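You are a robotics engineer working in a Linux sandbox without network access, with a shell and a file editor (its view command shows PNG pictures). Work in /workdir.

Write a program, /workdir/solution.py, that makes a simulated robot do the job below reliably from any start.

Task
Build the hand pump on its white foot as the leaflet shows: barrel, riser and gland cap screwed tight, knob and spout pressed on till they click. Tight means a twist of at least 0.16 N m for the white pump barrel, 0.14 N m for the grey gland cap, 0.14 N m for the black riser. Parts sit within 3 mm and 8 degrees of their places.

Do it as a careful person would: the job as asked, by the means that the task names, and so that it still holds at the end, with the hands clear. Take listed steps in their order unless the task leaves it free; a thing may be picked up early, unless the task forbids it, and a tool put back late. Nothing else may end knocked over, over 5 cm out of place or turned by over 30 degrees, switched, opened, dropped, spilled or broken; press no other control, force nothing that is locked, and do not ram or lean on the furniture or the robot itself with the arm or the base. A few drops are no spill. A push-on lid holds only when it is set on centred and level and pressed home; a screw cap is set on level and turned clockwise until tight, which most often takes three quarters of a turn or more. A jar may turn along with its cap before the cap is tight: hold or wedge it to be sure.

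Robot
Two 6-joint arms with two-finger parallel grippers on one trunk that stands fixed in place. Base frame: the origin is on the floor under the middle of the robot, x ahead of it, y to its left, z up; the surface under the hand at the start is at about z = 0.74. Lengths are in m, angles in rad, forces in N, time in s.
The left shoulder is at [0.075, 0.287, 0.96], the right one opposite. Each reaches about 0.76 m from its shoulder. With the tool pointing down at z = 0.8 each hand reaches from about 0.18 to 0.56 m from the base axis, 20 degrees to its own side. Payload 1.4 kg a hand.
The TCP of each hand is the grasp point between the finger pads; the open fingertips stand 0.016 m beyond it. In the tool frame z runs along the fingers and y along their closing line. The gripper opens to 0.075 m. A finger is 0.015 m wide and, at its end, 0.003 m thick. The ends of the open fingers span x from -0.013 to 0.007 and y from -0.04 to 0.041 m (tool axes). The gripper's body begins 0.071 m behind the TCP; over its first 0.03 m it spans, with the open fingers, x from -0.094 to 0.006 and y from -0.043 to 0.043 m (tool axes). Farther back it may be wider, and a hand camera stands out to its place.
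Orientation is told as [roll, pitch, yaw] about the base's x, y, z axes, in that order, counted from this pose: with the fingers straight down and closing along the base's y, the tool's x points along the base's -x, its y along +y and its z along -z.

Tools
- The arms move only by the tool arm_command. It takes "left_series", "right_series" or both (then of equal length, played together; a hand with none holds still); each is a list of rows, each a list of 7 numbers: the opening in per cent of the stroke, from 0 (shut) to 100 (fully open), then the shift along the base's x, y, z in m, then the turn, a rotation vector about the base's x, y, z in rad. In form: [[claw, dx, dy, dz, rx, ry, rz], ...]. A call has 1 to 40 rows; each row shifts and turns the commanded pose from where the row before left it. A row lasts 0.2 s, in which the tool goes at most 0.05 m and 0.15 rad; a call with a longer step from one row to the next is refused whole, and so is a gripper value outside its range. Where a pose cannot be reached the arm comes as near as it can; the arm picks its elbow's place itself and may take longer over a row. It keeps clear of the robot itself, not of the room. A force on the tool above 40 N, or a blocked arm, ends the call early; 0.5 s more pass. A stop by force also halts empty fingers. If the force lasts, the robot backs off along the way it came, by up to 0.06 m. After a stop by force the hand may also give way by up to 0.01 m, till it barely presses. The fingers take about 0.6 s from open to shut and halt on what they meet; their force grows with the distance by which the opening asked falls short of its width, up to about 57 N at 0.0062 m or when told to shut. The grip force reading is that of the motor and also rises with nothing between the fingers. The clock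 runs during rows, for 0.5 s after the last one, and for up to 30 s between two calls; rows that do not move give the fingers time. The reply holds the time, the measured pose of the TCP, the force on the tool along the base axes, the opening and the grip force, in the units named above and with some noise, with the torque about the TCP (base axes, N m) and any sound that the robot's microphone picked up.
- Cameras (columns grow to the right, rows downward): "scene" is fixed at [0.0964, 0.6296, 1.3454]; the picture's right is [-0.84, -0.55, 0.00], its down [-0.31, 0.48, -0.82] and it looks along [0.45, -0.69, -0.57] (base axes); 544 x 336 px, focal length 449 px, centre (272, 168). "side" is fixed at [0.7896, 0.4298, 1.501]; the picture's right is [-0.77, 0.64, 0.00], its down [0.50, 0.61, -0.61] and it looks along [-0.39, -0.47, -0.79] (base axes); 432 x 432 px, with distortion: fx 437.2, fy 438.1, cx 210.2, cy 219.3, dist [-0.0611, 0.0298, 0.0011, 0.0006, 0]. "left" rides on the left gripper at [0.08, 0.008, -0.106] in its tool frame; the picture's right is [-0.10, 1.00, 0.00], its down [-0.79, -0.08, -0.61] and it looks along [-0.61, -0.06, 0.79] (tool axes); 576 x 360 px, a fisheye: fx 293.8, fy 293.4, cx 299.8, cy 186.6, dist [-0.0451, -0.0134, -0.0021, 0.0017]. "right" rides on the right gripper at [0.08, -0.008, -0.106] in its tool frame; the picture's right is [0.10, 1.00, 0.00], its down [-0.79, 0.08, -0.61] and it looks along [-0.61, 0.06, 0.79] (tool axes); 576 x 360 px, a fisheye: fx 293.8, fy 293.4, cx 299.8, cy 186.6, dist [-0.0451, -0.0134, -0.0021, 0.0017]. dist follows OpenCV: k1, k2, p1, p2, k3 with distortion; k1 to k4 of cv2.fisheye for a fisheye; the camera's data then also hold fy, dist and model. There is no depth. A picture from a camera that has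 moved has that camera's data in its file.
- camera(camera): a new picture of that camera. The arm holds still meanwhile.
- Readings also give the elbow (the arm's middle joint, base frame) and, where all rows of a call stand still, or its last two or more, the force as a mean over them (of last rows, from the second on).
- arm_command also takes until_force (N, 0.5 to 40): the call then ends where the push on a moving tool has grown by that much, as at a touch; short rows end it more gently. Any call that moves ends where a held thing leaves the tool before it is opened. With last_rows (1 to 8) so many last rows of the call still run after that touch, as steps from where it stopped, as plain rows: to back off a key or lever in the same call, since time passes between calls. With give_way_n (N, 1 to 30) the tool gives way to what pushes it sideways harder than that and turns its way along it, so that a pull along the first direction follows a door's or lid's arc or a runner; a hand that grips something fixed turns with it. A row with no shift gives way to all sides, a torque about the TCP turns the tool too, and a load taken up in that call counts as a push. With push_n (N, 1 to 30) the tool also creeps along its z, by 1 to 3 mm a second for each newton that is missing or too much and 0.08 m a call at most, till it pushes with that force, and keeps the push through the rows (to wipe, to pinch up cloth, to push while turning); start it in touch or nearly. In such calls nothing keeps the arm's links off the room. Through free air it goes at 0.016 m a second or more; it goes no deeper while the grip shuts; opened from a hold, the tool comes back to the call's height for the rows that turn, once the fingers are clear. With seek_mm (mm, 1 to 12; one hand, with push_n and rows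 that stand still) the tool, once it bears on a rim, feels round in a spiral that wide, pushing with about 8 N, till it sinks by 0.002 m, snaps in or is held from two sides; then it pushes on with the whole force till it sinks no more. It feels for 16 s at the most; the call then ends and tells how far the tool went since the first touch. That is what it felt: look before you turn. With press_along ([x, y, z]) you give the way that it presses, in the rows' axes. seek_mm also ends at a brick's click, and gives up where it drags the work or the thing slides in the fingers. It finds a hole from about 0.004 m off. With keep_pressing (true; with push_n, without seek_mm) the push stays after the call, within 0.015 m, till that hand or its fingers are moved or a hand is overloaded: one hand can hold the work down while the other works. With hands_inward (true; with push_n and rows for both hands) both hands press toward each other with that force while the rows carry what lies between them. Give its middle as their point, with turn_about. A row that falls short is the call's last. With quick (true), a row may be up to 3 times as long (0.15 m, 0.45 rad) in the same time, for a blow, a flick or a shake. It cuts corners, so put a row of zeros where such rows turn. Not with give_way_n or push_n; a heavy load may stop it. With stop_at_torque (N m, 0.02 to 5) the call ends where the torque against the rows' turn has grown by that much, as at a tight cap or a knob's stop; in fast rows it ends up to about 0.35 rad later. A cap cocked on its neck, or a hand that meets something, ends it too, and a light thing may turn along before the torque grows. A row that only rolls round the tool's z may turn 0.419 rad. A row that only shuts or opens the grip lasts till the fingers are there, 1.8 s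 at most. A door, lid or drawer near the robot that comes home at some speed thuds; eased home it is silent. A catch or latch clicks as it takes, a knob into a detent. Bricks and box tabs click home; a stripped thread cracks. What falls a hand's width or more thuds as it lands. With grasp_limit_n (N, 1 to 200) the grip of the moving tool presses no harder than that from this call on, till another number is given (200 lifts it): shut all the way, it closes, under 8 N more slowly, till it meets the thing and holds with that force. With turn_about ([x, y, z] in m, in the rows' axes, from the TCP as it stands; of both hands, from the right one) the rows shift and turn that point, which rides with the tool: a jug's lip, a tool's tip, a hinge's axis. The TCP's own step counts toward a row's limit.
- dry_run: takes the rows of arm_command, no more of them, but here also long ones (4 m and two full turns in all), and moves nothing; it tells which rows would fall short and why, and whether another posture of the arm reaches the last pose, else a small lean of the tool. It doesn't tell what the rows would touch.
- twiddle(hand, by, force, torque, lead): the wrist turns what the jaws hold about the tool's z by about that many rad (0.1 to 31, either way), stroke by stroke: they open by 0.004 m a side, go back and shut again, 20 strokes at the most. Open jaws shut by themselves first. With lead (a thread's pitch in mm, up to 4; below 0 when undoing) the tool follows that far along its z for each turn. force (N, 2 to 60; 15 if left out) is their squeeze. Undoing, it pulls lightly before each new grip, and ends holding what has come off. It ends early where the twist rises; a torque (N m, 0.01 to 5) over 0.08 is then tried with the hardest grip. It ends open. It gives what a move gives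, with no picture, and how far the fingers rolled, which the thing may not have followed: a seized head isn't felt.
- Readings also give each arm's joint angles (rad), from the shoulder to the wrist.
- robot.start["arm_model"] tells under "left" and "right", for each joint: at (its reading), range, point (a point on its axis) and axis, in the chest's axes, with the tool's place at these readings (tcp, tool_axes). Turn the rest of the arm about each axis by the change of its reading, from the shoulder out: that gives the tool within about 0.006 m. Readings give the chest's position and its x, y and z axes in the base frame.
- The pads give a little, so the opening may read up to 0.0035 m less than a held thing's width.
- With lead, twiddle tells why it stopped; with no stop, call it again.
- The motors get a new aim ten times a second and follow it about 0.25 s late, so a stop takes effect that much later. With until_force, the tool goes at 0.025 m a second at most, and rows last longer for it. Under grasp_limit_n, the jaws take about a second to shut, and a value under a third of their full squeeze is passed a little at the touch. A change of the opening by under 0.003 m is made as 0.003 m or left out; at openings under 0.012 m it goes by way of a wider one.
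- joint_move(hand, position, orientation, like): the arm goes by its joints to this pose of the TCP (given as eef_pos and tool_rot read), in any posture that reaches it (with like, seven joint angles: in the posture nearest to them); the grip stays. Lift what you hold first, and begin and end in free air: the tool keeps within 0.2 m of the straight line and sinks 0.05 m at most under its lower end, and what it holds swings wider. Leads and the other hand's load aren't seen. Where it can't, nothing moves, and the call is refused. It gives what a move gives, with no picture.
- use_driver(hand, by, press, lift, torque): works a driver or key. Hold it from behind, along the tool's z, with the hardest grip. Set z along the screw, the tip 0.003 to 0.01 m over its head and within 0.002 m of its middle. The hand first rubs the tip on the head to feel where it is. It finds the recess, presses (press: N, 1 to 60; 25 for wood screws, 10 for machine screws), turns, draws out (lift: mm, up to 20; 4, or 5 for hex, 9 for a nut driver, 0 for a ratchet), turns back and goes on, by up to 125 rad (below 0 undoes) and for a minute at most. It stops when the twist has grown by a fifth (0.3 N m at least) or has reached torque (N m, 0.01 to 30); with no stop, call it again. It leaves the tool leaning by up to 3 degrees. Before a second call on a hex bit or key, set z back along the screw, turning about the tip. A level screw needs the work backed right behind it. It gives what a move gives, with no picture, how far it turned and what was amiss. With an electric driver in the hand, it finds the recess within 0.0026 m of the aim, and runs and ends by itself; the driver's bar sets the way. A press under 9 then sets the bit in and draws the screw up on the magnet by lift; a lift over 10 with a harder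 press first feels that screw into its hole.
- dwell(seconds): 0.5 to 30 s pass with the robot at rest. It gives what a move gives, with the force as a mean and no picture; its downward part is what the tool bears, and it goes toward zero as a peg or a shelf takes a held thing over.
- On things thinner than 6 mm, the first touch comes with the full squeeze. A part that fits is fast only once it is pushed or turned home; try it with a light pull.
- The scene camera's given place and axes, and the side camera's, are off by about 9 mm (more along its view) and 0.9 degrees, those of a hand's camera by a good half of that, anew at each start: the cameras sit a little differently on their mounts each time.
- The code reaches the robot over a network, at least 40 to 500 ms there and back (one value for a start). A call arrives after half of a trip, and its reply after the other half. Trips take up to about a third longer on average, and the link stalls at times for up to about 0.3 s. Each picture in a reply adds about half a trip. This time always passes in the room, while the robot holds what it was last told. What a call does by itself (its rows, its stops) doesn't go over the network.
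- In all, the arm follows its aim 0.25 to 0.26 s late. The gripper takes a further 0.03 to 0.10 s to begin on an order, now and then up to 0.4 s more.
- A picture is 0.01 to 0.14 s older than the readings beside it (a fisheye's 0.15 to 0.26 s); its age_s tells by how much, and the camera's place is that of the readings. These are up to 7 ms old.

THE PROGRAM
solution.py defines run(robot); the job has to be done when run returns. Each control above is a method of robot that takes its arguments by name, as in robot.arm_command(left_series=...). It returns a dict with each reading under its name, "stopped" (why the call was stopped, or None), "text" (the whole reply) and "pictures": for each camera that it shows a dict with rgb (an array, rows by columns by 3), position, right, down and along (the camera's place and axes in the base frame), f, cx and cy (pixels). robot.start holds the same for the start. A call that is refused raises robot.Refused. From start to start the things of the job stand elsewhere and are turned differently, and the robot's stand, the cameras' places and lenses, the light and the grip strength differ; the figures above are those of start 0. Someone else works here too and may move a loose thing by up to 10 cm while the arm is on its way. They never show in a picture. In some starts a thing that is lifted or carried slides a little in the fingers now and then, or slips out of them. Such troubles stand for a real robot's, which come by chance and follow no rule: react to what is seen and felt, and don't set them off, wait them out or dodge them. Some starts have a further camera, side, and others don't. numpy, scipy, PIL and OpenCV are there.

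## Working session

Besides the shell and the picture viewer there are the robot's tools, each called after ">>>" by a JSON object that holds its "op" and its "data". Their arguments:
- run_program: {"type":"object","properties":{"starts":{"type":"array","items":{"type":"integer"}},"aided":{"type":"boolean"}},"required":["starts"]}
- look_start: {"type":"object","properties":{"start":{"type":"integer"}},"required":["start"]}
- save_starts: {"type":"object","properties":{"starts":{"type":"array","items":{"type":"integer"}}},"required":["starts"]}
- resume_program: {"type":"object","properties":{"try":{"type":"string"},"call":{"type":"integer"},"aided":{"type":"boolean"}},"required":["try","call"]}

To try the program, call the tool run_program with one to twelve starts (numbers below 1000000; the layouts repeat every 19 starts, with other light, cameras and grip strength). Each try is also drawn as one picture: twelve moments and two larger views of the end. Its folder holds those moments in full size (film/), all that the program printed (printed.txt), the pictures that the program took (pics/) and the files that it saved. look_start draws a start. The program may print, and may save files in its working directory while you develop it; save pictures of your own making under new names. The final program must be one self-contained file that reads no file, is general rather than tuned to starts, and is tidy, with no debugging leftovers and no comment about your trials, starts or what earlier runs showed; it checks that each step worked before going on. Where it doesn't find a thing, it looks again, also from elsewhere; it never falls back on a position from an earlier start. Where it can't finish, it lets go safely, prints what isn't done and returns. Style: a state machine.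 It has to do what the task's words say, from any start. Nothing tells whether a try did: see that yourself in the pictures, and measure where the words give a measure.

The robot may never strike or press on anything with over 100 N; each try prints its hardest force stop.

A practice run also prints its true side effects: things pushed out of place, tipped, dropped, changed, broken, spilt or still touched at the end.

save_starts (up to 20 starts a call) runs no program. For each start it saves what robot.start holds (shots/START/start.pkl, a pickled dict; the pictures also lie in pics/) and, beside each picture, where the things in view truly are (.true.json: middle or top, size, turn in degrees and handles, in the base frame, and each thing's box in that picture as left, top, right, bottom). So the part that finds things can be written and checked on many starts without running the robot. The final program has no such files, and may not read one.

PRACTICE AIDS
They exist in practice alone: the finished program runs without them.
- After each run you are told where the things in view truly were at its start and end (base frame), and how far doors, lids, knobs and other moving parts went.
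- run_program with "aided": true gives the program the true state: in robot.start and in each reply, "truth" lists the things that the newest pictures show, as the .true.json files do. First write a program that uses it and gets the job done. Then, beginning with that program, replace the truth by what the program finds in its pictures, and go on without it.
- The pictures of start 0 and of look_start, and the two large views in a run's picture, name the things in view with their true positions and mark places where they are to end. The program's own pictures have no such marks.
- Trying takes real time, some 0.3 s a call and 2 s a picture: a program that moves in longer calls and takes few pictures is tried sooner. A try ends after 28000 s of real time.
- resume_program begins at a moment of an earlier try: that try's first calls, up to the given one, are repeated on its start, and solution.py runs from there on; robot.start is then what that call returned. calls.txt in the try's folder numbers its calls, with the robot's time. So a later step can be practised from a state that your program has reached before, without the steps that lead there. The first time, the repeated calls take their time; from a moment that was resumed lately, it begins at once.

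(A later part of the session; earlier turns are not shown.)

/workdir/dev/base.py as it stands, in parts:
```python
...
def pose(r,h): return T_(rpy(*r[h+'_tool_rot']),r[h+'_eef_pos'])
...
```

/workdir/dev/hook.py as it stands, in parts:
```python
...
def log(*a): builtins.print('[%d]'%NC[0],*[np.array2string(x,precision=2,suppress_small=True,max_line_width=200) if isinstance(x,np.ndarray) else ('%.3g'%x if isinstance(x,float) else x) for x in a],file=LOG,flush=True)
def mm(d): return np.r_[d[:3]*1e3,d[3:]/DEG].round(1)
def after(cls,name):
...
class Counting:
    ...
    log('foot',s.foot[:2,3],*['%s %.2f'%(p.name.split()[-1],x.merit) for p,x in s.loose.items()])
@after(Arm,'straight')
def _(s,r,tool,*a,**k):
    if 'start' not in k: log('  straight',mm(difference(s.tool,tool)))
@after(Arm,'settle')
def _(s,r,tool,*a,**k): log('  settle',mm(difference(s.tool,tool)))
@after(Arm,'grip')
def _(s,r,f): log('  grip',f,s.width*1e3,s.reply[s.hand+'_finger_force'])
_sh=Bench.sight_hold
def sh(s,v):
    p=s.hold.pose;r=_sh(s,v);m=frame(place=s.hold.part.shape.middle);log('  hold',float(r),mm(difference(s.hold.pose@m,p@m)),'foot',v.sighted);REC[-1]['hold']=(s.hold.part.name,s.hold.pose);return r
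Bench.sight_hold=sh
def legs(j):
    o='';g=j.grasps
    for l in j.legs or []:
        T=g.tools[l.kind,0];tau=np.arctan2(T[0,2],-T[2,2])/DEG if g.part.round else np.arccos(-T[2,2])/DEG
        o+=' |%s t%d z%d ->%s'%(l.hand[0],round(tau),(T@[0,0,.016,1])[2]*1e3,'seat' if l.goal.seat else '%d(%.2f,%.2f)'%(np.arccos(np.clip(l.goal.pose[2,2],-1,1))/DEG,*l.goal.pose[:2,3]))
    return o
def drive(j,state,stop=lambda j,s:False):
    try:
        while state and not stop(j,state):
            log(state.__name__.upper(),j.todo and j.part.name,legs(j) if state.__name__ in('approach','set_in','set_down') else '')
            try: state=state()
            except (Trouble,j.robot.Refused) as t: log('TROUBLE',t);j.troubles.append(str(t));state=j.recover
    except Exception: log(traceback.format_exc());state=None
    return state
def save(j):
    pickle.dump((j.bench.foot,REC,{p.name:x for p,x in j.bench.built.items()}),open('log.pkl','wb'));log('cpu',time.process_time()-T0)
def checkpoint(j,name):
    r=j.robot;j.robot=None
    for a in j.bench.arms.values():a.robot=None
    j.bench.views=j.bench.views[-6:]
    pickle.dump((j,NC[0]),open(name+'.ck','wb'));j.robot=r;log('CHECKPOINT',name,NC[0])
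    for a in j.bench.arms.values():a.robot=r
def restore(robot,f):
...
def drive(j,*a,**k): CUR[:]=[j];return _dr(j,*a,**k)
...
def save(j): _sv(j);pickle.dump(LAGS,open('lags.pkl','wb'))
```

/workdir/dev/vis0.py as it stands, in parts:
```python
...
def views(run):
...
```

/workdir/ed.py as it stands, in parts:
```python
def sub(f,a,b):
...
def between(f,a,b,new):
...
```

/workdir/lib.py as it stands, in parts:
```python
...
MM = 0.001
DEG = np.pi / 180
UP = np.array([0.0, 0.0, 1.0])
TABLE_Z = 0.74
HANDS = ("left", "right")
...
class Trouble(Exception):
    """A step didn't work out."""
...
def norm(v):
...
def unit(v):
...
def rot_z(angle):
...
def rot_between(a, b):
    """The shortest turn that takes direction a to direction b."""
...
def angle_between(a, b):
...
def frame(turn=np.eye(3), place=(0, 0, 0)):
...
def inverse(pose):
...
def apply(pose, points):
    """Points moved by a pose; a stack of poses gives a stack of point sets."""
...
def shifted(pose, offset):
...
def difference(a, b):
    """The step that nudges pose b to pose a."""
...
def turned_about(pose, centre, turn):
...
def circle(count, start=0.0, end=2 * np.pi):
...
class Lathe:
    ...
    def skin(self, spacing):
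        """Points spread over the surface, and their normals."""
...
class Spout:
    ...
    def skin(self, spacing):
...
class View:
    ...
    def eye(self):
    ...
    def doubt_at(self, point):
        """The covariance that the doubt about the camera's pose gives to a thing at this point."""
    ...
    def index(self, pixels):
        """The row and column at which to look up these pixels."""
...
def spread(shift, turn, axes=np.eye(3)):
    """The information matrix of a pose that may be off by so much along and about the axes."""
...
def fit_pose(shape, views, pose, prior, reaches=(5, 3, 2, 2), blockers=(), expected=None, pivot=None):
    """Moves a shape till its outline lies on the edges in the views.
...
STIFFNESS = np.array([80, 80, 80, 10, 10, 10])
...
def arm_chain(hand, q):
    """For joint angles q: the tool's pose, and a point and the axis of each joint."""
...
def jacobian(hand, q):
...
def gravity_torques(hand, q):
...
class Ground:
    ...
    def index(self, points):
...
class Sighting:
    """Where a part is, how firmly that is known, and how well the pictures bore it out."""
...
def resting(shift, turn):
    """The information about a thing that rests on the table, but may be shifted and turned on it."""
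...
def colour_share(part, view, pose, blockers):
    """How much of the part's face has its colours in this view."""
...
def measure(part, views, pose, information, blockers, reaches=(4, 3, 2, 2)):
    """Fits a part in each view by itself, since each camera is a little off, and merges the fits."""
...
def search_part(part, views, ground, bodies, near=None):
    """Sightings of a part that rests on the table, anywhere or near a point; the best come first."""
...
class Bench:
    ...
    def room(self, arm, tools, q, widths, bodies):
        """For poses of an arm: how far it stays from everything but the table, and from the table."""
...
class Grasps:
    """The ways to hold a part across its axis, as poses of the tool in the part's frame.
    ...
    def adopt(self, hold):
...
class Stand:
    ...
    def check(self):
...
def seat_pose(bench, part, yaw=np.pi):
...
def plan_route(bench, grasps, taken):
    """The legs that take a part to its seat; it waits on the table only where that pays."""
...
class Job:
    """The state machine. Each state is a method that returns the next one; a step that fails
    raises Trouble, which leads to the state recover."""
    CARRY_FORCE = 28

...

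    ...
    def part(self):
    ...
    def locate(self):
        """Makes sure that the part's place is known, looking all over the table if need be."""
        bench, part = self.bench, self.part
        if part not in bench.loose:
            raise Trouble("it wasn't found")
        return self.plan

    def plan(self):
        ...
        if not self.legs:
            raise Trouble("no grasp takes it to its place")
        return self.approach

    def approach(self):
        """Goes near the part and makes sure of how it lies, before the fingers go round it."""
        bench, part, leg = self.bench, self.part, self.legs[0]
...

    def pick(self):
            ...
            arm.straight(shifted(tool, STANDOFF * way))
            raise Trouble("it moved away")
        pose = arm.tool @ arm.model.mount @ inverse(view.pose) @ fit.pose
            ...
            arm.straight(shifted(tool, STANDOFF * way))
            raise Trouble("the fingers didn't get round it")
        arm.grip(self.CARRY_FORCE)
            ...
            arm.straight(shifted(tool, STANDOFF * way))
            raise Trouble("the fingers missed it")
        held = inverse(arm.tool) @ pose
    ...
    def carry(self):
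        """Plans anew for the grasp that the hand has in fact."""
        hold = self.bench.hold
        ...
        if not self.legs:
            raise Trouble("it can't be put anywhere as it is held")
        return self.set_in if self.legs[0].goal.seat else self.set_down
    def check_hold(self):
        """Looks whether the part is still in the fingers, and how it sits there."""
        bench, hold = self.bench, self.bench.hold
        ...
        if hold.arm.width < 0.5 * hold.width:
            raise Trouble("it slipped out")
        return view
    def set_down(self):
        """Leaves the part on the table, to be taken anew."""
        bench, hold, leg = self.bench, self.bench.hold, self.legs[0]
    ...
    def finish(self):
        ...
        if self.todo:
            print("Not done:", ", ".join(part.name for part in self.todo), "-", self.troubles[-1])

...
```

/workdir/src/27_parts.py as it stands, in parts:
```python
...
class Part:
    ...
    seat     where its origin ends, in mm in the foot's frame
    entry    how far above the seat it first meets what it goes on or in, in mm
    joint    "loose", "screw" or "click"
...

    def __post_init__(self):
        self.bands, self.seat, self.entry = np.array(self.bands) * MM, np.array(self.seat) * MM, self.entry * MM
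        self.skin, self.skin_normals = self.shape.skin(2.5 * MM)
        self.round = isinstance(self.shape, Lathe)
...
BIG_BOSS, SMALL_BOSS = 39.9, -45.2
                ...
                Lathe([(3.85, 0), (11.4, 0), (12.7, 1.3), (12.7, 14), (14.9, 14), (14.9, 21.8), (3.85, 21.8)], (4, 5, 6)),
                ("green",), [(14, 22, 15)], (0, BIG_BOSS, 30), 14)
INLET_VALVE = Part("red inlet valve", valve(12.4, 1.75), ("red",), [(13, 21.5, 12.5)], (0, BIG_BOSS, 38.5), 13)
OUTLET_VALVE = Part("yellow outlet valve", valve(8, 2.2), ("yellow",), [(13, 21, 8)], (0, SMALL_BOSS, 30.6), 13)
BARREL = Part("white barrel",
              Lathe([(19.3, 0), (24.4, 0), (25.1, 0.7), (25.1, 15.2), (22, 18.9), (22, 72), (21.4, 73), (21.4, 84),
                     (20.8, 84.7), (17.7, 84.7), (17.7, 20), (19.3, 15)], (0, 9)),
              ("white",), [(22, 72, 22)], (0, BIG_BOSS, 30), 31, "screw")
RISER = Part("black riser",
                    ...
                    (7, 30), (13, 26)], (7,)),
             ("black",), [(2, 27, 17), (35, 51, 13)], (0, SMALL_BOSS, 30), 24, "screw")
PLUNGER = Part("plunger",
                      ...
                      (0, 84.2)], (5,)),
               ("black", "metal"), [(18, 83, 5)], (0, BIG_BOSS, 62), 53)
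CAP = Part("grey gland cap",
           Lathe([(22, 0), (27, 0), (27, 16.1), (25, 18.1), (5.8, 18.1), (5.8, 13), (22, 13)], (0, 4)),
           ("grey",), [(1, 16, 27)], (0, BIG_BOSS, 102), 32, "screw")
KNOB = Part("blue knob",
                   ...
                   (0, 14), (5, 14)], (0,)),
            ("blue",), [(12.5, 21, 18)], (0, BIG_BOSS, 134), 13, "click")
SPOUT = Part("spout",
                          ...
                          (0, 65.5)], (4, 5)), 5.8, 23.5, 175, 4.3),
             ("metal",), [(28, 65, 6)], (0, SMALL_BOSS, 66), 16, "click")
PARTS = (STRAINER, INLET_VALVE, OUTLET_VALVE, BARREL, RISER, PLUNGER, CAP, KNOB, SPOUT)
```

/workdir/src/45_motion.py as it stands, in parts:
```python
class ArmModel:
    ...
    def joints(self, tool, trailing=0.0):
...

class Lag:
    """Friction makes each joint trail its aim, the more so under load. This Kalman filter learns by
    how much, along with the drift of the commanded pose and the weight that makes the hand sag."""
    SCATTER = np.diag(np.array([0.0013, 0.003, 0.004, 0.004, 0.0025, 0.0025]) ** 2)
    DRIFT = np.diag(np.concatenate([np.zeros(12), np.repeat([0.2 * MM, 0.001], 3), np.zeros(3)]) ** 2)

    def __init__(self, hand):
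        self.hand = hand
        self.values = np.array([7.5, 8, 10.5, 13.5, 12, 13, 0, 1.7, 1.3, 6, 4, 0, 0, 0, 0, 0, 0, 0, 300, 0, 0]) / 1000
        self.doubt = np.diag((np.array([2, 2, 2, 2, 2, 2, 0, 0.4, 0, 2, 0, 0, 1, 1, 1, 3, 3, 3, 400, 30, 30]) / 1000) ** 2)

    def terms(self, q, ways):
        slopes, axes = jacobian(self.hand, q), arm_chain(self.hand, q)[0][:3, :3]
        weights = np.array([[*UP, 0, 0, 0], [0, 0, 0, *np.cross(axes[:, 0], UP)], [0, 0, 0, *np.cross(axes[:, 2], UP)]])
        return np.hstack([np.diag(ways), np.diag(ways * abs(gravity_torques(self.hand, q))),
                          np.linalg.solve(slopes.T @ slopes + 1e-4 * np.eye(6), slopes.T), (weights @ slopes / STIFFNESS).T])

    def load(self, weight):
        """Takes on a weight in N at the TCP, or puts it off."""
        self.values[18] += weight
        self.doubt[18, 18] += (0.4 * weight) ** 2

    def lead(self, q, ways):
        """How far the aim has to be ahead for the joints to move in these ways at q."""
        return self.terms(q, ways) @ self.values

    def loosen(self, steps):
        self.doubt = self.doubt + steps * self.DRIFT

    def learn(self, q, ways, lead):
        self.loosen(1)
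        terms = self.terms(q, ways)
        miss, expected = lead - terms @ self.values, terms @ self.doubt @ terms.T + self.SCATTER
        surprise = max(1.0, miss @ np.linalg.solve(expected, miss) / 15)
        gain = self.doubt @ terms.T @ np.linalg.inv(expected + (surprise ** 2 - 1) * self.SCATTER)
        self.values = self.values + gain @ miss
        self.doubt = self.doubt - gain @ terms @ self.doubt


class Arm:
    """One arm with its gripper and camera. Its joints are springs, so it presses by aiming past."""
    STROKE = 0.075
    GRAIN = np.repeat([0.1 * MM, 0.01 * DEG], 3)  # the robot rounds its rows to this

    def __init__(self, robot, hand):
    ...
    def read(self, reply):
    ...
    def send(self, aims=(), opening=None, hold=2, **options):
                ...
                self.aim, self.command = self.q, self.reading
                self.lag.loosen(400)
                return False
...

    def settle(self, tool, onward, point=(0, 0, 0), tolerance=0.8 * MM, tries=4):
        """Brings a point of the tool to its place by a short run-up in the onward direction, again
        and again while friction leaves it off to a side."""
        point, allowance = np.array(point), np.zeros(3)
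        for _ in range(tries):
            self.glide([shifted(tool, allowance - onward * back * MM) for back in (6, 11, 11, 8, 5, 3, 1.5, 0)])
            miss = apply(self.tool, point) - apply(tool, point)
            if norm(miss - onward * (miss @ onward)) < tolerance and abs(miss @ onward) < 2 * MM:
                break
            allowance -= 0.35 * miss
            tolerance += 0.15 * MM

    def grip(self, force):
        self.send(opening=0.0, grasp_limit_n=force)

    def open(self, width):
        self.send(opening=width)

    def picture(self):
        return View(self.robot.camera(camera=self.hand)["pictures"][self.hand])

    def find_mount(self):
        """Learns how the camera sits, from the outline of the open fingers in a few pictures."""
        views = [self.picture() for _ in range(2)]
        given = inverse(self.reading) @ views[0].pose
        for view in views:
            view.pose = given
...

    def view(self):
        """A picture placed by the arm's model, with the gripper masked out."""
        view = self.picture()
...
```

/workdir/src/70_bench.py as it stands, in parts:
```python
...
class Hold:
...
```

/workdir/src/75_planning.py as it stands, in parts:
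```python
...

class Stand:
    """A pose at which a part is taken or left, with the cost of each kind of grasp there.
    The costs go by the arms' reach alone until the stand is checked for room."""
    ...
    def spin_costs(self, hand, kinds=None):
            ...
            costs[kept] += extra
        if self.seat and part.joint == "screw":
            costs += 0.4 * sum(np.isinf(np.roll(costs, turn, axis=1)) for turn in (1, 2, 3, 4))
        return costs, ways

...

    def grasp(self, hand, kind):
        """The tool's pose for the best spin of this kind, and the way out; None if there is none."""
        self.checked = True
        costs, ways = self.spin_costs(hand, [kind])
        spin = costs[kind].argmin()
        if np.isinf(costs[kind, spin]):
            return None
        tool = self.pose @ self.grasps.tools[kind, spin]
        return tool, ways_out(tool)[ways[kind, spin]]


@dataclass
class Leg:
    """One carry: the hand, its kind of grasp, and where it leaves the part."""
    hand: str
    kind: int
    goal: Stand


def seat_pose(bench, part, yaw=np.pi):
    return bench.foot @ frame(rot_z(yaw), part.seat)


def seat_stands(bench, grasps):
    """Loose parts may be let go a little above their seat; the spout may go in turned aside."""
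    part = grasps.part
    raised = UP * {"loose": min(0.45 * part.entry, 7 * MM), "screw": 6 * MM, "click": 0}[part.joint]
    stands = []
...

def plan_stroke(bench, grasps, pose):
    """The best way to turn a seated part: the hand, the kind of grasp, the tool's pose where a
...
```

```bash
cd /workdir && python - <<'E'
from ed import *
between('45_motion.py','class Lag:','class Arm:','''class Lag:
    """Friction makes each joint trail its aim, the more so under load. This Kalman filter learns by
    how much. Its values: each joint's friction, how that grows under gravity, the offset of the
    commanded pose, the weight and the two moments that make the hand sag, and the weight it holds."""
    USUAL = np.array([7.5, 8, 10.5, 13.5, 12, 13, 0, 1.7, 1.3, 6, 4, 0, 0, 0, 0, 0, 0, 0, 300, 0, 0, 0]) / 1000
    SPREAD = np.array([2, 2, 2, 2, 2, 2, 0, 0.4, 0.3, 2, 1, 0, 1, 1, 1, 3, 3, 3, 400, 30, 30, 0]) / 1000
    SCATTER = np.diag(np.array([0.0013, 0.003, 0.004, 0.004, 0.0025, 0.0025]) ** 2)
    DRIFT = np.diag(np.concatenate([np.zeros(12), np.repeat([0.1 * MM, 0.0004], 3), np.zeros(4)]) ** 2)

    def __init__(self, hand):
        self.hand, self.values, self.doubt = hand, self.USUAL.copy(), np.diag(self.SPREAD ** 2)

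    def terms(self, q, ways):
        slopes, axes = jacobian(self.hand, q), arm_chain(self.hand, q)[0][:3, :3]
        offsets = np.linalg.solve(slopes.T @ slopes + 1e-4 * np.eye(6), slopes.T)
        weights = np.array([[*UP, 0, 0, 0], [0, 0, 0, *np.cross(axes[:, 0], UP)], [0, 0, 0, *np.cross(axes[:, 2], UP)],
                            [*UP, 0, 0, 0]])
        return np.hstack([np.diag(ways), np.diag(ways * abs(gravity_torques(self.hand, q))),
                          offsets[:, :3], offsets[:, 3:] @ axes, (weights @ slopes / STIFFNESS).T])

    def load(self, weight):
        """Sets the weight in the hand, as far as it is known."""
        self.doubt[-1] = self.doubt[:, -1] = 0
        self.values[-1], self.doubt[-1, -1] = weight, weight ** 2

    def lose_track(self):
        """A stop has set the commanded pose anew."""
        self.values[12:18] = 0
        self.doubt = self.doubt + 2000 * self.DRIFT

    def lead(self, q, ways):
        """How far the aim has to be ahead for the joints to move in these ways at q."""
        return self.terms(q, ways) @ self.values

    def learn(self, q, ways, lead):
        self.doubt = self.doubt + self.DRIFT
        terms = self.terms(q, ways)
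        miss, expected = lead - terms @ self.values, terms @ self.doubt @ terms.T + self.SCATTER
        surprise = max(1.0, miss @ np.linalg.solve(expected, miss) / 15)
        gain = self.doubt @ terms.T @ np.linalg.inv(expected + (surprise ** 2 - 1) * self.SCATTER)
        self.values = self.values + gain @ miss
        self.doubt = self.doubt - gain @ terms @ self.doubt


''')
sub('45_motion.py','self.lag.loosen(400)','self.lag.lose_track()')
between('45_motion.py','    def settle(','    def grip(','''    def settle(self, tool, onward, point=(0, 0, 0), tolerance=0.8 * MM, tries=4):
        """Brings a point of the tool to its place with a short run-up of all joints, again and again
        while friction leaves it off to a side. Returns the pose that it took to get there."""
        point, goal = np.array(point), tool
        for attempt in range(tries):
            end, back = self.model.joints(np.array([goal, shifted(goal, -10 * MM * onward)]), -self.ways)[0]
            way = np.copysign(np.maximum(abs(end - back), self.RUN_UP), end - back)
            self.follow([end - share * way for share in (0.6, 1, 1, 0.66, 0.33, 0)])
            miss = apply(self.tool, point) - apply(tool, point)
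            near = norm(miss - onward * (miss @ onward)) < tolerance * (1 + 0.2 * attempt) and abs(miss @ onward) < 2 * MM
            if near or attempt == tries - 1:
                return goal
            goal = shifted(goal, -0.5 * miss)

    def push(self, tools, point, force, **options):
        """Goes through these poses while it bears down on a point with a force."""
        down = -force * UP
        wrench = np.concatenate([down, np.cross(point - tools[-1][:3, 3], down)])
        return self.glide(tools, wrench=wrench, **options)

    def twist_about(self, point):
        """The torque that the work puts on the hand about the vertical through a point."""
        force, torque = (np.array(self.reply[f"{self.hand}_{name}"]) for name in ("force", "torque"))
        return (torque + np.cross(self.tool[:3, 3] - point, force))[2]

''')
sub('45_motion.py','''    STROKE = 0.075
''','''    STROKE = 0.075
    RUN_UP = np.array([0.005, 0.008, 0.008, 0.008, 0.008, 0.008])
''')
between('27_parts.py','    entry    how','    def __post_init__','''    entry    how far above the seat it is clear of what it goes on or in, in mm
    rims     the heights above the seat at which it may catch on the way down, in mm
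    perch    how far above the seat it comes to rest before it is fastened, in mm
    joint    "loose", "screw" or "click"
    """
    name: str
    shape: object
    colours: tuple
    bands: tuple
    seat: tuple
    entry: float
    rims: tuple
    perch: float = 0.0
    joint: str = "loose"
    rests: list = field(init=False)

''')
sub('27_parts.py','''        self.bands, self.seat, self.entry = np.array(self.bands) * MM, np.array(self.seat) * MM, self.entry * MM
''','''        self.bands, self.seat, self.entry, self.rims, self.perch = (
            np.array(x) * MM for x in (self.bands, self.seat, self.entry, self.rims, self.perch))
''')
sub('27_parts.py','(0, BIG_BOSS, 30), 14)','(0, BIG_BOSS, 30), 14, [13.4])')
sub('27_parts.py','(0, BIG_BOSS, 38.5), 13)','(0, BIG_BOSS, 38.5), 13, [13.3])')
sub('27_parts.py','(0, SMALL_BOSS, 30.6), 13)','(0, SMALL_BOSS, 30.6), 13, [13])')
sub('27_parts.py','(0, BIG_BOSS, 30), 31, "screw")','(0, BIG_BOSS, 30.5), 31, [12.9], 7.6, "screw")')
sub('27_parts.py','(0, SMALL_BOSS, 30), 24, "screw")','(0, SMALL_BOSS, 30.5), 24, [13], 7.6, "screw")')
sub('27_parts.py','(0, BIG_BOSS, 62), 53)','(0, BIG_BOSS, 62), 53, [53])')
sub('27_parts.py','(0, BIG_BOSS, 102), 32, "screw")','(0, BIG_BOSS, 102), 32, [31, 13], 7.6, "screw")')
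sub('27_parts.py','(0, BIG_BOSS, 134), 13, "click")','(0, BIG_BOSS, 134), 13, [13], 6, "click")')
sub('27_parts.py','(0, SMALL_BOSS, 66), 16, "click")','(0, SMALL_BOSS, 66), 16, [16], 6, "click")')
sub('75_planning.py','''"screw": 6 * MM, "click": 0}''','''"screw": part.perch - MM, "click": 0}''')
sub('75_planning.py','''        if self.seat and part.joint == "screw":
            costs += 0.4 * sum(np.isinf(np.roll(costs, turn, axis=1)) for turn in (1, 2, 3, 4))
''','')
between('75_planning.py','    def grasp(self, hand, kind):','@dataclass\nclass Leg','''    def grasp(self, hand, kind):
        """The reach for the best spin of this kind of grasp; None if there is none."""
        self.checked = True
        costs, ways = self.spin_costs(hand, [kind])
        spin = costs[kind].argmin()
        return self.reach(hand, kind, spin, ways[kind, spin]) if np.isfinite(costs[kind, spin]) else None

    def reach(self, hand, kind, spin, way, turns=(0,)):
        """The fingers open as wide as is of use, and as the room allows through these turns."""
        bench, grasps, arm = self.bench, self.grasps, self.bench.arms[hand]
        tool = self.pose @ grasps.tools[kind, spin]
        way = ways_out(tool)[way]
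        tools = np.array([shifted(tool, share * STANDOFF * way) for share in (0.25, 0.5, 1)]
                         + [turned_about(tool, self.pose[:3, 3], rot_z(turn)) for turn in turns])
        openings = np.minimum(grasps.openings[kind] + np.arange(0, 13, 3) * MM, Arm.STROKE)
        q, bodies = arm.model.joints(tools)[0], bench.bodies(without=grasps.part)
        rooms = np.array([np.min(bench.room(arm, tools, q, opening, bodies), axis=1) for opening in openings])
        roomy = (rooms >= np.minimum(rooms[0] - 0.3 * MM, (openings[:, None] - grasps.widths[kind]) / 2)).all(axis=1)
        return Reach(arm, tool, way, openings[roomy].max(), grasps.widths[kind])


''')
sub('75_planning.py','''class Stand:
''','''@dataclass
class Reach:
    """How a hand gets round a part: the tool's pose, the way out, the opening, the part's width."""
    arm: Arm
    tool: np.ndarray
    way: np.ndarray
    opening: float
    width: float

    def outside(self, share=1.0):
        return shifted(self.tool, share * STANDOFF * self.way)


class Stand:
''')
s=open('src/75_planning.py').read();s=s[:s.index('def plan_stroke')]+'''def plan_stroke(bench, grasps, pose, angle):
    """The best reach to turn a seated part through as much of an angle as may be, and the turns
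    that it allows."""
    turns = np.linspace(0, angle, int(abs(angle) / SPINS[1] - 1e-6) + 2)
    stands = [Stand(bench, grasps, pose @ frame(rot_z(turn))) for turn in (turns[:1] if grasps.part.round else turns)]
    leans, options = angle_between(grasps.tools[:, 0, :3, 2], -UP), []
    for stand in stands:
        stand.checked = True
    for hand in HANDS:
        worst, ways = first, _ = stands[0].spin_costs(hand)
        for count in range(1, len(turns)):
            worst = np.maximum(worst, np.roll(first, count, axis=1) if grasps.part.round
                               else stands[count].spin_costs(hand, np.flatnonzero(np.isfinite(worst)))[0])
            totals = worst + (grasps.costs + 0.5 * leans)[:, None] + 8 / count
            kind, spin = np.unravel_index(totals.argmin(), totals.shape)
            options.append((totals[kind, spin], count, hand, kind, spin, ways[kind, spin]))
    cost, count, *choice = min(options)
    if np.isinf(cost):
        raise Trouble("no hand can turn it")
    return stands[0].reach(*choice, turns[:count + 1]), turns[:count + 1]
''';open('src/75_planning.py','w').write(s)
E
cat ed.py; cat build.py
```

```text
def sub(f,a,b):
    f='/workdir/src/'+f if '/' not in f else f
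    t=open(f).read();assert t.count(a)==1,(f,a,t.count(a));open(f,'w').write(t.replace(a,b))
def between(f,a,b,new):
    f='/workdir/src/'+f if '/' not in f else f
    t=open(f).read();assert t.count(a)==1,(f,a,t.count(a));i=t.index(a);j=t.index(b,i) if b else len(t);open(f,'w').write(t[:i]+new+t[j:])
# build.py [final]: joins src/*.py into lib.py (and into solution.py with 'final')
import glob,sys
t='\n\n'.join(open(f).read().strip('\n')+'\n' for f in sorted(glob.glob('/workdir/src/*.py')))
open('/workdir/lib.py','w').write(t)
if 'final' in sys.argv: open('/workdir/solution.py','w').write(t)
```

```bash
cd /workdir && cat > src/80_job.py <<'E'
# ---------------------------------------------------------------------------- the job

PECKS = np.vstack([np.zeros((2, 3)), circle(6) * 1.7 * MM, circle(10) * 3.3 * MM])


class Job:
    """The state machine. Each state is a method that returns the next one; a step that fails
    raises Trouble, which leads to the state recover."""
    PATIENCE = 10
    CARRY_FORCE, PRESS_GRIP, PART_WEIGHT = 28, 200, 0.25
    TIGHT, SLIP_TWIST, PITCH = 0.26, 0.55, 2.5 * MM

    def __init__(self, robot):
        self.robot, self.bench = robot, Bench(robot)
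        self.todo = list(PARTS)
        self.grasps = self.start = self.legs = self.reach = None
        self.fastened = False
        self.troubles = []

    @property
    def part(self):
        return self.todo[0]

    def run(self):
        state = self.survey
        while state:
            try:
                state = state()
            except (Trouble, self.robot.Refused) as trouble:
                self.troubles.append(str(trouble))
                state = self.recover

    # ---- finding and taking a part

    def survey(self):
        self.bench.survey()
        return self.next_part

    def next_part(self):
        if not self.todo:
            return self.finish
        self.grasps, self.troubles = Grasps(self.part), []
        return self.locate

    def locate(self):
        """Makes sure that the part's place is known, looking all over the table if need be."""
        if self.part not in self.bench.loose:
            raise Trouble("it wasn't found")
        return self.plan

    def plan(self):
        bench = self.bench
        self.start = Stand(bench, self.grasps, bench.loose[self.part].pose)
        self.start.check()
        self.legs, _ = plan_route(bench, self.grasps, self.start.costs + self.grasps.costs)
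        if not self.legs:
            raise Trouble("no grasp takes it to its place")
        return self.approach

    def approach(self):
        """Goes near the part and makes sure of how it lies, before the fingers go round it."""
        bench, part, leg = self.bench, self.part, self.legs[0]
        view = self.draw_near(self.start.grasp(leg.hand, leg.kind))
        bench.review(view, without=part)
        old, bodies = bench.loose[part], bench.bodies(without=part)
        middle = apply(old.pose, part.shape.middle)
        same = measure(part, [view], old.pose, resting(2 * MM, 2 * DEG), bodies, (7, 5, 3, 2, 2))
        rivals = search_part(part, [view], bench.ground, bodies, middle)
        new = rivals[0] if rivals and rivals[0].merit > same.merit + 0.1 else same
        if new.merit < 0.33:
            del bench.loose[part]
            return self.locate
        bench.loose[part] = new
        if new is not same:
            return self.plan
        self.start.pose = new.pose
        return self.pick if self.start.grasp(leg.hand, leg.kind) else self.plan

    def pick(self):
        bench, part, leg = self.bench, self.part, self.legs[0]
        reach = self.reach = self.start.grasp(leg.hand, leg.kind)
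        arm, grasp = reach.arm, inverse(self.start.pose) @ reach.tool
        self.go_in(reach, 0.5)
        view = bench.look(arm)
        fit = fit_pose(part.shape, [view], self.start.pose, spread([2 * MM, 2 * MM, MM], [0.7 * DEG, 0.7 * DEG, 2 * DEG]),
                       (7, 5, 3, 2, 2), bench.bodies(without=part))
        if fit.support * min(1, 0.3 + colour_share(part, view, fit.pose, [])) < 0.25:
            raise Trouble("it moved away")
        pose = arm.correction(view) @ fit.pose
        if arm.straight(pose @ grasp) > 5 * MM:
            raise Trouble("the fingers didn't get round it")
        self.close_on(reach, self.CARRY_FORCE)
        held = inverse(arm.tool) @ pose
        pivot = held[:3, 3] + held[:3, 2] * (-held[:3, 3] @ held[:3, 2])
        held = shifted(turned_about(held, pivot, rot_between(held[:3, 2], held[:3, 2] * [1, 0, 1])), pivot * [0, -1, 0])
        del bench.loose[part]
        bench.hold, self.reach, self.fastened = Hold(part, arm, held, arm.width), None, False
        arm.lag.load(self.PART_WEIGHT)
        arm.straight(shifted(arm.tool, 45 * MM * unit(UP + 0.3 * reach.way)), step=7 * MM)
        self.check_hold()
        return self.carry

    def carry(self):
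        """Plans anew for the grasp that the hand has in fact."""
        hold = self.bench.hold
        self.grasps.adopt(hold)
        taken = np.full((2, len(self.grasps.costs)), np.inf)
        taken[HANDS.index(hold.arm.hand), 0] = 0
        self.legs, _ = plan_route(self.bench, self.grasps, taken)
        if not self.legs:
            raise Trouble("it can't be put anywhere as it is held")
        return self.set_in if self.legs[0].goal.seat else self.set_down

    # ---- putting it in

    def set_down(self):
        """Leaves the part on the table, to be taken anew."""
        bench, hold, stand = self.bench, self.bench.hold, self.legs[0].goal
        arm, reach = hold.arm, stand.grasp(hold.arm.hand, 0)
        pose = reach.tool @ hold.pose
        view = self.hover(shifted(pose, 30 * MM * UP))
        if view is None:
            return self.carry
        tool = arm.correction(view) @ pose @ inverse(hold.pose)
        arm.straight(shifted(tool, 6 * MM * UP))
        arm.straight(shifted(tool, -3 * MM * UP), step=2 * MM, free=False)
        arm.straight(arm.tool, free=False)
        bench.loose[hold.part] = Sighting(pose, resting(2 * MM, 3 * DEG))
        self.let_go(reach)
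        return self.plan

    def set_in(self):
        """Lines the part up over its seat and lowers it. Where it bears on a rim, it is lifted and
        tried again a little to the side."""
        bench, hold, part = self.bench, self.bench.hold, self.part
        arm, reach = hold.arm, self.legs[0].goal.grasp(hold.arm.hand, 0)
        seat = frame((reach.tool @ hold.pose)[:3, :3], apply(bench.foot, part.seat))
        view = self.hover(shifted(seat, (part.entry + 18 * MM) * UP))
        if view is None:
            return self.carry
        lowest, correction = bench.lowest_hold(seat, reach.opening), arm.correction(view)
        tool = correction @ seat @ inverse(hold.pose)

        def offset():
            return (arm.tool @ hold.pose - tool @ hold.pose)[:3, 3]

        for rim, host in zip(part.rims, HOSTS[part]):
            aside = bench.sight_opening(view, host)
            for peck in PECKS:
                above = arm.settle(shifted(tool, aside + peck + (rim + 5 * MM) * UP), -UP, hold.pose[:3, 3])
                arm.straight(shifted(above, -11 * MM * UP), start=above, free=False)
                if offset()[2] > rim - 3 * MM:
                    arm.push([shifted(above, (offset()[2] - rim - 5 * MM) * UP)] * 3, seat[:3, 3], 4)
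                self.feel_hold()
                if offset()[2] < rim - 3 * MM:
                    break
            else:
                raise Trouble("it doesn't go in")
        arm.straight(shifted(tool, offset() * [1, 1, 0] + lowest * UP), free=False)
        if part.joint != "loose" or offset()[2] > lowest + 4 * MM:
            arm.push([arm.tool] * 3, seat[:3, 3], 4)
        bench.built[part], self.reach = shifted(seat, offset()[2] * UP), reach
        if part.joint == "click":
            return self.press
        self.let_go(reach)
        return self.screw if part.joint == "screw" else self.verify

    def press(self):
        """Presses the part on, harder and harder till it clicks."""
        reach, pose = self.reach, self.bench.built[self.part]
        arm = reach.arm
        arm.grip(self.PRESS_GRIP)
        tool = arm.tool
        for force in (8, 13, 18, 23, 28, 33):
            arm.push([tool] * 2, pose[:3, 3], force)
            if "click" in arm.reply["text"]:
                self.fastened = True
                break
        self.bench.built[self.part] = frame(pose[:3, :3], apply(self.bench.foot, self.part.seat))
        self.let_go(reach)
        return self.verify

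    def screw(self):
        """Turns the part in strokes till the twist has grown by enough over that of a free stroke."""
        bench, part = self.bench, self.part
        seat = seat_pose(bench, part)
        height = np.clip(bench.built[part][2, 3] - seat[2, 3], 0, part.perch)
        reach, turns = self.reach_seated(seat, -105 * DEG, height)
        arm, centre = reach.arm, seat[:3, 3]
        free = [list(self.stroke(reach, turns, centre, 0))]
        tight = False
        while not tight and len(free) * -turns[-1] < 2 * np.pi * (part.perch / self.PITCH + 2):
            arm.glide([turned_about(reach.tool, centre, rot_z(turn)) for turn in np.linspace(turns[-1], 0, 3 * len(turns))])
            self.close_on(reach, self.SLIP_TWIST / (0.62 * reach.width))
            twists = []
            for twist, usual in zip(self.stroke(reach, turns, centre, 4), np.median(free, axis=0)):
                twists.append(twist)
                tight = twist - usual > self.TIGHT
                if tight:
                    break
            free.append(twists)
            arm.straight(arm.tool, free=False)
            arm.open(reach.opening)
            sunk = min(height, self.PITCH * -turns[-1] / (2 * np.pi))
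            height, reach.tool = height - sunk, shifted(reach.tool, -sunk * UP)
        arm.glide([turned_about(reach.tool, centre, rot_z(turn)) for turn in np.linspace(turns[len(twists)], 0, 3 * len(turns))])
        bench.built[part], self.fastened = seat, tight
        self.let_go(reach)
        return self.verify

    def verify(self):
        """Looks whether the part sits in its place."""
        bench, part = self.bench, self.part
        sighting = bench.sight_built(part, [bench.look(self.arm)])
        self.todo.pop(0)
        bench.built[part] = seat_pose(bench, part) if part.round else sighting.pose
        return self.next_part

    # ---- trouble and the end

    def recover(self):
        return self.finish

    def finish(self):
        for arm in self.bench.arms.values():
            self.bench.park(arm)
        if self.todo:
            print("Not done:", ", ".join(part.name for part in self.todo), "-", self.troubles[-1])

    # ---- moves that the states share

    def draw_near(self, reach):
        """Takes the hand to the outer end of a reach. Returns the picture from there."""
        bench, outside = self.bench, reach.outside()
        arm = self.arm = bench.turn_to(reach.arm.hand)
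        q = arm.model.joints(outside)[0]
        wide = bench.room(arm, outside[None], q[None], Arm.STROKE, bench.bodies())[0] > 8 * MM
        arm.opening = Arm.STROKE if wide else reach.opening
        bench.travel(arm, q)
        return bench.look(arm)

    def go_in(self, reach, share):
        """Lines the open fingers up outside, and takes them in till this share of the way is left."""
        arm = reach.arm
        arm.open(reach.opening)
        if norm(np.cross(arm.tool[:3, 3] - reach.tool[:3, 3], reach.way)) > 2 * MM:
            arm.settle(reach.outside(), -reach.way, tolerance=2 * MM)
        if arm.straight(reach.outside(share), step=5 * MM) > 7 * MM:
            raise Trouble("the fingers met something")

    def close_on(self, reach, force):
        reach.arm.grip(force)
        if not -5 * MM < reach.arm.width - reach.width < 8 * MM:
            raise Trouble("the fingers missed it")

    def let_go(self, reach):
        arm = reach.arm
        arm.straight(arm.tool, free=False)
        arm.open(reach.opening)
        arm.lag.load(0)
        self.bench.hold, self.reach = None, reach
        arm.straight(shifted(arm.tool, STANDOFF * reach.way), step=6 * MM)
        self.reach = None

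    def feel_hold(self):
        hold = self.bench.hold
        if hold.arm.width < 0.5 * hold.width:
            raise Trouble("it slipped out")

    def check_hold(self):
        """Looks whether the part is still in the fingers, and how it sits there."""
        self.feel_hold()
        view = self.bench.look(self.bench.hold.arm)
        self.bench.sight_hold(view)
        return view

    def hover(self, pose):
        """Carries the part to this pose. Returns the picture from there, or None if the part has
        slid in the fingers so far that the plan has to be made anew."""
        hold = self.bench.hold
        before = hold.pose
        self.bench.travel(hold.arm, hold.arm.model.joints(pose @ inverse(before))[0])
        view = self.check_hold()
        slide = difference(hold.pose, before)
        return view if norm(slide[:3]) < 3.5 * MM and norm(slide[3:]) < 4 * DEG else None

    def reach_seated(self, pose, angle, height=0.0):
        """Puts open fingers round the part on its seat, so that they can turn it through the angle
        or some of it. Returns that reach and the turns that it allows."""
        reach, turns = plan_stroke(self.bench, self.grasps, pose, angle)
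        reach.tool = shifted(reach.tool, height * UP)
        view = self.draw_near(reach)
        self.reach = reach
        reach.tool = reach.arm.correction(view) @ reach.tool
        self.go_in(reach, 0)
        return reach, turns

    def stroke(self, reach, turns, centre, force):
        """Turns the hand about the vertical through the centre, and yields the twist after each step."""
        for start, end in zip(turns, turns[1:]):
            tools = [turned_about(reach.tool, centre, rot_z(turn)) for turn in np.linspace(start, end, 5)[1:]]
            if not reach.arm.push(tools, centre, force):
                raise Trouble("the hand was stopped in a stroke")
            yield reach.arm.twist_about(centre)


def run(robot):
    Job(robot).run()
E
cat >> src/27_parts.py <<'E'
HOSTS = {**{part: [None] for part in PARTS}, PLUNGER: [BARREL], CAP: [PLUNGER, BARREL], KNOB: [PLUNGER], SPOUT: [RISER]}
E
cat >> src/70_bench.py <<'E'

    def lowest_hold(self, seat, opening):
        """The height above its seat to which the hand can take the part and still open."""
        hold = self.hold
        heights = hold.part.perch + np.arange(0.5, 7.6) * MM
        tools = shifted(seat, heights[:, None] * UP) @ inverse(hold.pose)
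        q = hold.arm.model.joints(tools)[0]
        room = np.min([self.room(hold.arm, tools, q, width, self.bodies())[0] for width in (hold.width, opening)], axis=0)
        return heights[np.argmax(room >= min(MM, room.max()))]

    def sight_opening(self, view, host):
        """How far to the side of its place the top of a built part shows in this view."""
        if host is None:
            return np.zeros(3)
        pose, top = self.built[host], UP * host.skin[:, 2].max()
        play = spread(0.3 * MM, (2 if host is PLUNGER else 0.2) * DEG)
        prior = np.linalg.inv(np.linalg.inv(play) + view.doubt_at(pose[:3, 3]))
        fit = fit_pose(host.shape, [view], pose, prior, (6, 4, 3, 2, 2), self.bodies(without=host), pivot=pose[:3, 3])
        seen = fit.pose if fit.support > 0.4 else pose
        return (apply(seen, top) - apply(self.foot, host.seat)) * [1, 1, 0]

    def sight_built(self, part, views):
        """Measures a part on its seat, or caught above it."""
        pose, bodies = frame(self.built[part][:3, :3], apply(self.foot, part.seat)), self.bodies(without=part)
        prior = spread([0.7 * MM, 0.7 * MM, 2 * MM], [1.5 * DEG, 1.5 * DEG, 8 * DEG])
        found = [measure(part, views, shifted(pose, UP * height), prior, bodies, (5, 3, 2, 2))
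                 for height in np.arange(-4 * MM, part.entry + 2 * MM, 4 * MM)]
        return max(found, key=lambda sighting: sighting.merit * min(1, sighting.count / found[1].count if found[1].count else 1) ** 0.5)
E
python - <<'E'
from ed import *
sub('45_motion.py','''    def view(self):
''','''    def correction(self, view):
        """What takes the places in a view, just taken, to those that the arm has to go to."""
        return self.tool @ self.model.mount @ inverse(view.pose)

    def view(self):
''')
sub('80_job.py','self.legs = self.reach = None','self.legs = self.reach = self.arm = None')
between('/workdir/dev/hook.py',"@after(Arm,'straight')","@after(Arm,'grip')",'''@after(Arm,'straight')
def _(s,r,tool,*a,**k):
    if r>2.5*MM and k.get('free',True): log('  straight',mm(difference(s.tool,tool))[:3])
@after(Arm,'settle')
def _(s,r,tool,onward,point=(0,0,0),**k): log('  settle',((apply(s.tool,np.array(point))-apply(tool,np.array(point)))*1e3).round(1),where(s))
def where(s):
    h=CUR[0].bench.hold
    if not h: return ''
    p=inverse(CUR[0].bench.foot)@s.tool@h.pose;return '%s %s'%(((p[:3,3]-h.part.seat*[1,1,0])*1e3).round(1),(p[:2,2]/DEG).round(1))
@after(Arm,'push')
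def _(s,r,tools,point,force,**k):
    if len(tools)!=4: log('  push',force,where(s),np.array(s.reply[s.hand+'_force']))
@after(Job,'feel_hold')
def _(s,r):
    if sys._getframe(2).f_code.co_name=='set_in': log('  in',where(s.bench.hold.arm))
@after(Bench,'lowest_hold')
def _(s,r,*a): log('  lowest',r*1e3)
@after(Bench,'sight_opening')
def _(s,r,v,h):
    if h: log('  opening',r[:2]*1e3)
@after(Bench,'sight_built')
def _(s,r,part,views):
    p=inverse(s.foot)@r.pose;log('  built %.2f %d'%(r.merit,r.count),((p[:3,3]-part.seat*[1,1,0])*1e3).round(1),(p[:2,2]/DEG).round(1),'yaw %.0f'%(np.arctan2(p[1,0],p[0,0])/DEG))
@after(Job,'reach_seated')
def _(s,r,*a): log('  stroke',r[0].arm.hand,'tilt %.0f arc %.0f w %.0f op %.0f z %.0f'%(np.arccos(-r[0].tool[2,2])/DEG,r[1][-1]/DEG,r[0].width*1e3,r[0].opening*1e3,(r[0].tool[2,3]-TABLE_Z)*1e3))
_st=Job.stroke
def st(s,*a):
    o=[]
    try:
        for t in _st(s,*a): o.append(t);yield t
    finally: log('   tw',' '.join('%d'%(t*100) for t in o))
Job.stroke=st
''')
sub('/workdir/dev/hook.py',"def _(s,r,f): log('  grip',f,s.width*1e3,s.reply[s.hand+'_finger_force'])","def _(s,r,f):\n    if sys._getframe(3).f_code.co_name!='screw': log('  grip',f,s.width*1e3,s.reply[s.hand+'_finger_force'])")
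sub('/workdir/dev/hook.py',"            log(state.__name__.upper()","            if state.__name__=='next_part' and j.todo and CK: checkpoint(j,j.part.name.split()[-1])\n            if state.__name__ not in('next_part','locate','plan','pick','carry'): log(state.__name__.upper()")
sub('/workdir/dev/hook.py',"LAGS=[]","LAGS=[];CK=True")
sub('/workdir/dev/hook.py',";log('CHECKPOINT',name,NC[0])",";log('CK',name)")
sub('/workdir/dev/hook.py',"    j.bench.views=j.bench.views[-6:]\n    pickle.dump((j,NC[0]),open(name+'.ck','wb'));j.robot=r","    V=j.bench.views;j.bench.views=[]\n    pickle.dump((j,NC[0]),open(name+'.ck','wb'));j.robot=r;j.bench.views=V")
E
python build.py; cat > solution.py <<'E'
import sys;sys.path.insert(0,'/workdir/dev')
from hook import *
def run(robot):
    j=Job(Counting(robot))
    drive(j,j.survey,lambda j,s:s.__name__=='approach' and j.part is CAP)
    save(j)
E
python -c "import solution"; df -h /workdir | tail -1; du -sh runs
```

```text
/dev/vda        252G  2.9G   79G   4% /
1.4G	runs
```

>>> {"op": "run_program", "data": {"starts": [0]}}

```text
start 0: the program ran to its end; ended at 729 s after 314 calls; force stops 0; side effects: none; picture: runs/025_start0/film.png
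truly, at the start (base frame, m): green strainer middle [0.4, 0.004, 0.751], turned -174.0 degrees; red inlet valve middle [0.641, -0.006, 0.751], turned 86.0 degrees; yellow outlet valve middle [0.353, -0.081, 0.751], turned 117.0 degrees; pump plunger middle [0.505, 0.302, 0.782], turned 104.0 degrees; white pump barrel middle [0.611, 0.179, 0.764], turned 178.0 degrees; black riser middle [0.603, 0.107, 0.757], turned 15.0 degrees; grey gland cap middle [0.37, 0.091, 0.749], turned 141.0 degrees; blue pump knob middle [0.383, 0.243, 0.753], turned 179.0 degrees; swivel spout middle [0.399, -0.29, 0.748], turned 17.0 degrees; black dust cap middle [0.405, -0.365, 0.75], turned -90.0 degrees; round charger middle [0.485, -0.37, 0.757], turned -90.0 degrees; red blade fuse middle [0.385, -0.447, 0.754], turned -90.0 degrees; battery voltmeter middle [0.56, -0.37, 0.754], turned -90.0 degrees; blue blade fuse middle [0.385, -0.495, 0.754], turned -90.0 degrees
truly, at the end (base frame, m): green strainer middle [0.489, 0.07, 0.781], turned -150.0 degrees; red inlet valve middle [0.489, 0.07, 0.79], turned 87.0 degrees; yellow outlet valve middle [0.49, -0.015, 0.782], turned 114.0 degrees; pump plunger middle [0.505, 0.302, 0.782], turned 104.0 degrees; white pump barrel middle [0.49, 0.07, 0.813], turned 75.0 degrees; black riser middle [0.603, 0.107, 0.757], turned 15.0 degrees; grey gland cap middle [0.37, 0.091, 0.749], turned 141.0 degrees; blue pump knob middle [0.383, 0.243, 0.753], turned 179.0 degrees; swivel spout middle [0.399, -0.29, 0.748], turned 17.0 degrees; red blade fuse middle [0.385, -0.447, 0.754], turned -90.0 degrees; black dust cap middle [0.405, -0.365, 0.75], turned -90.0 degrees; blue blade fuse middle [0.385, -0.495, 0.754], turned -90.0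 degrees; round charger middle [0.485, -0.37, 0.757], turned -90.0 degrees; orange blade fuse middle [0.385, -0.543, 0.754], turned -90.0 degrees; battery voltmeter middle [0.56, -0.37, 0.754], turned -90.0 degrees; switch panel fascia middle [0.52, -0.58, 0.782], turned -90.0 degrees
Not done: black riser, plunger, grey gland cap, blue knob, spout - no grasp takes it to its place
```

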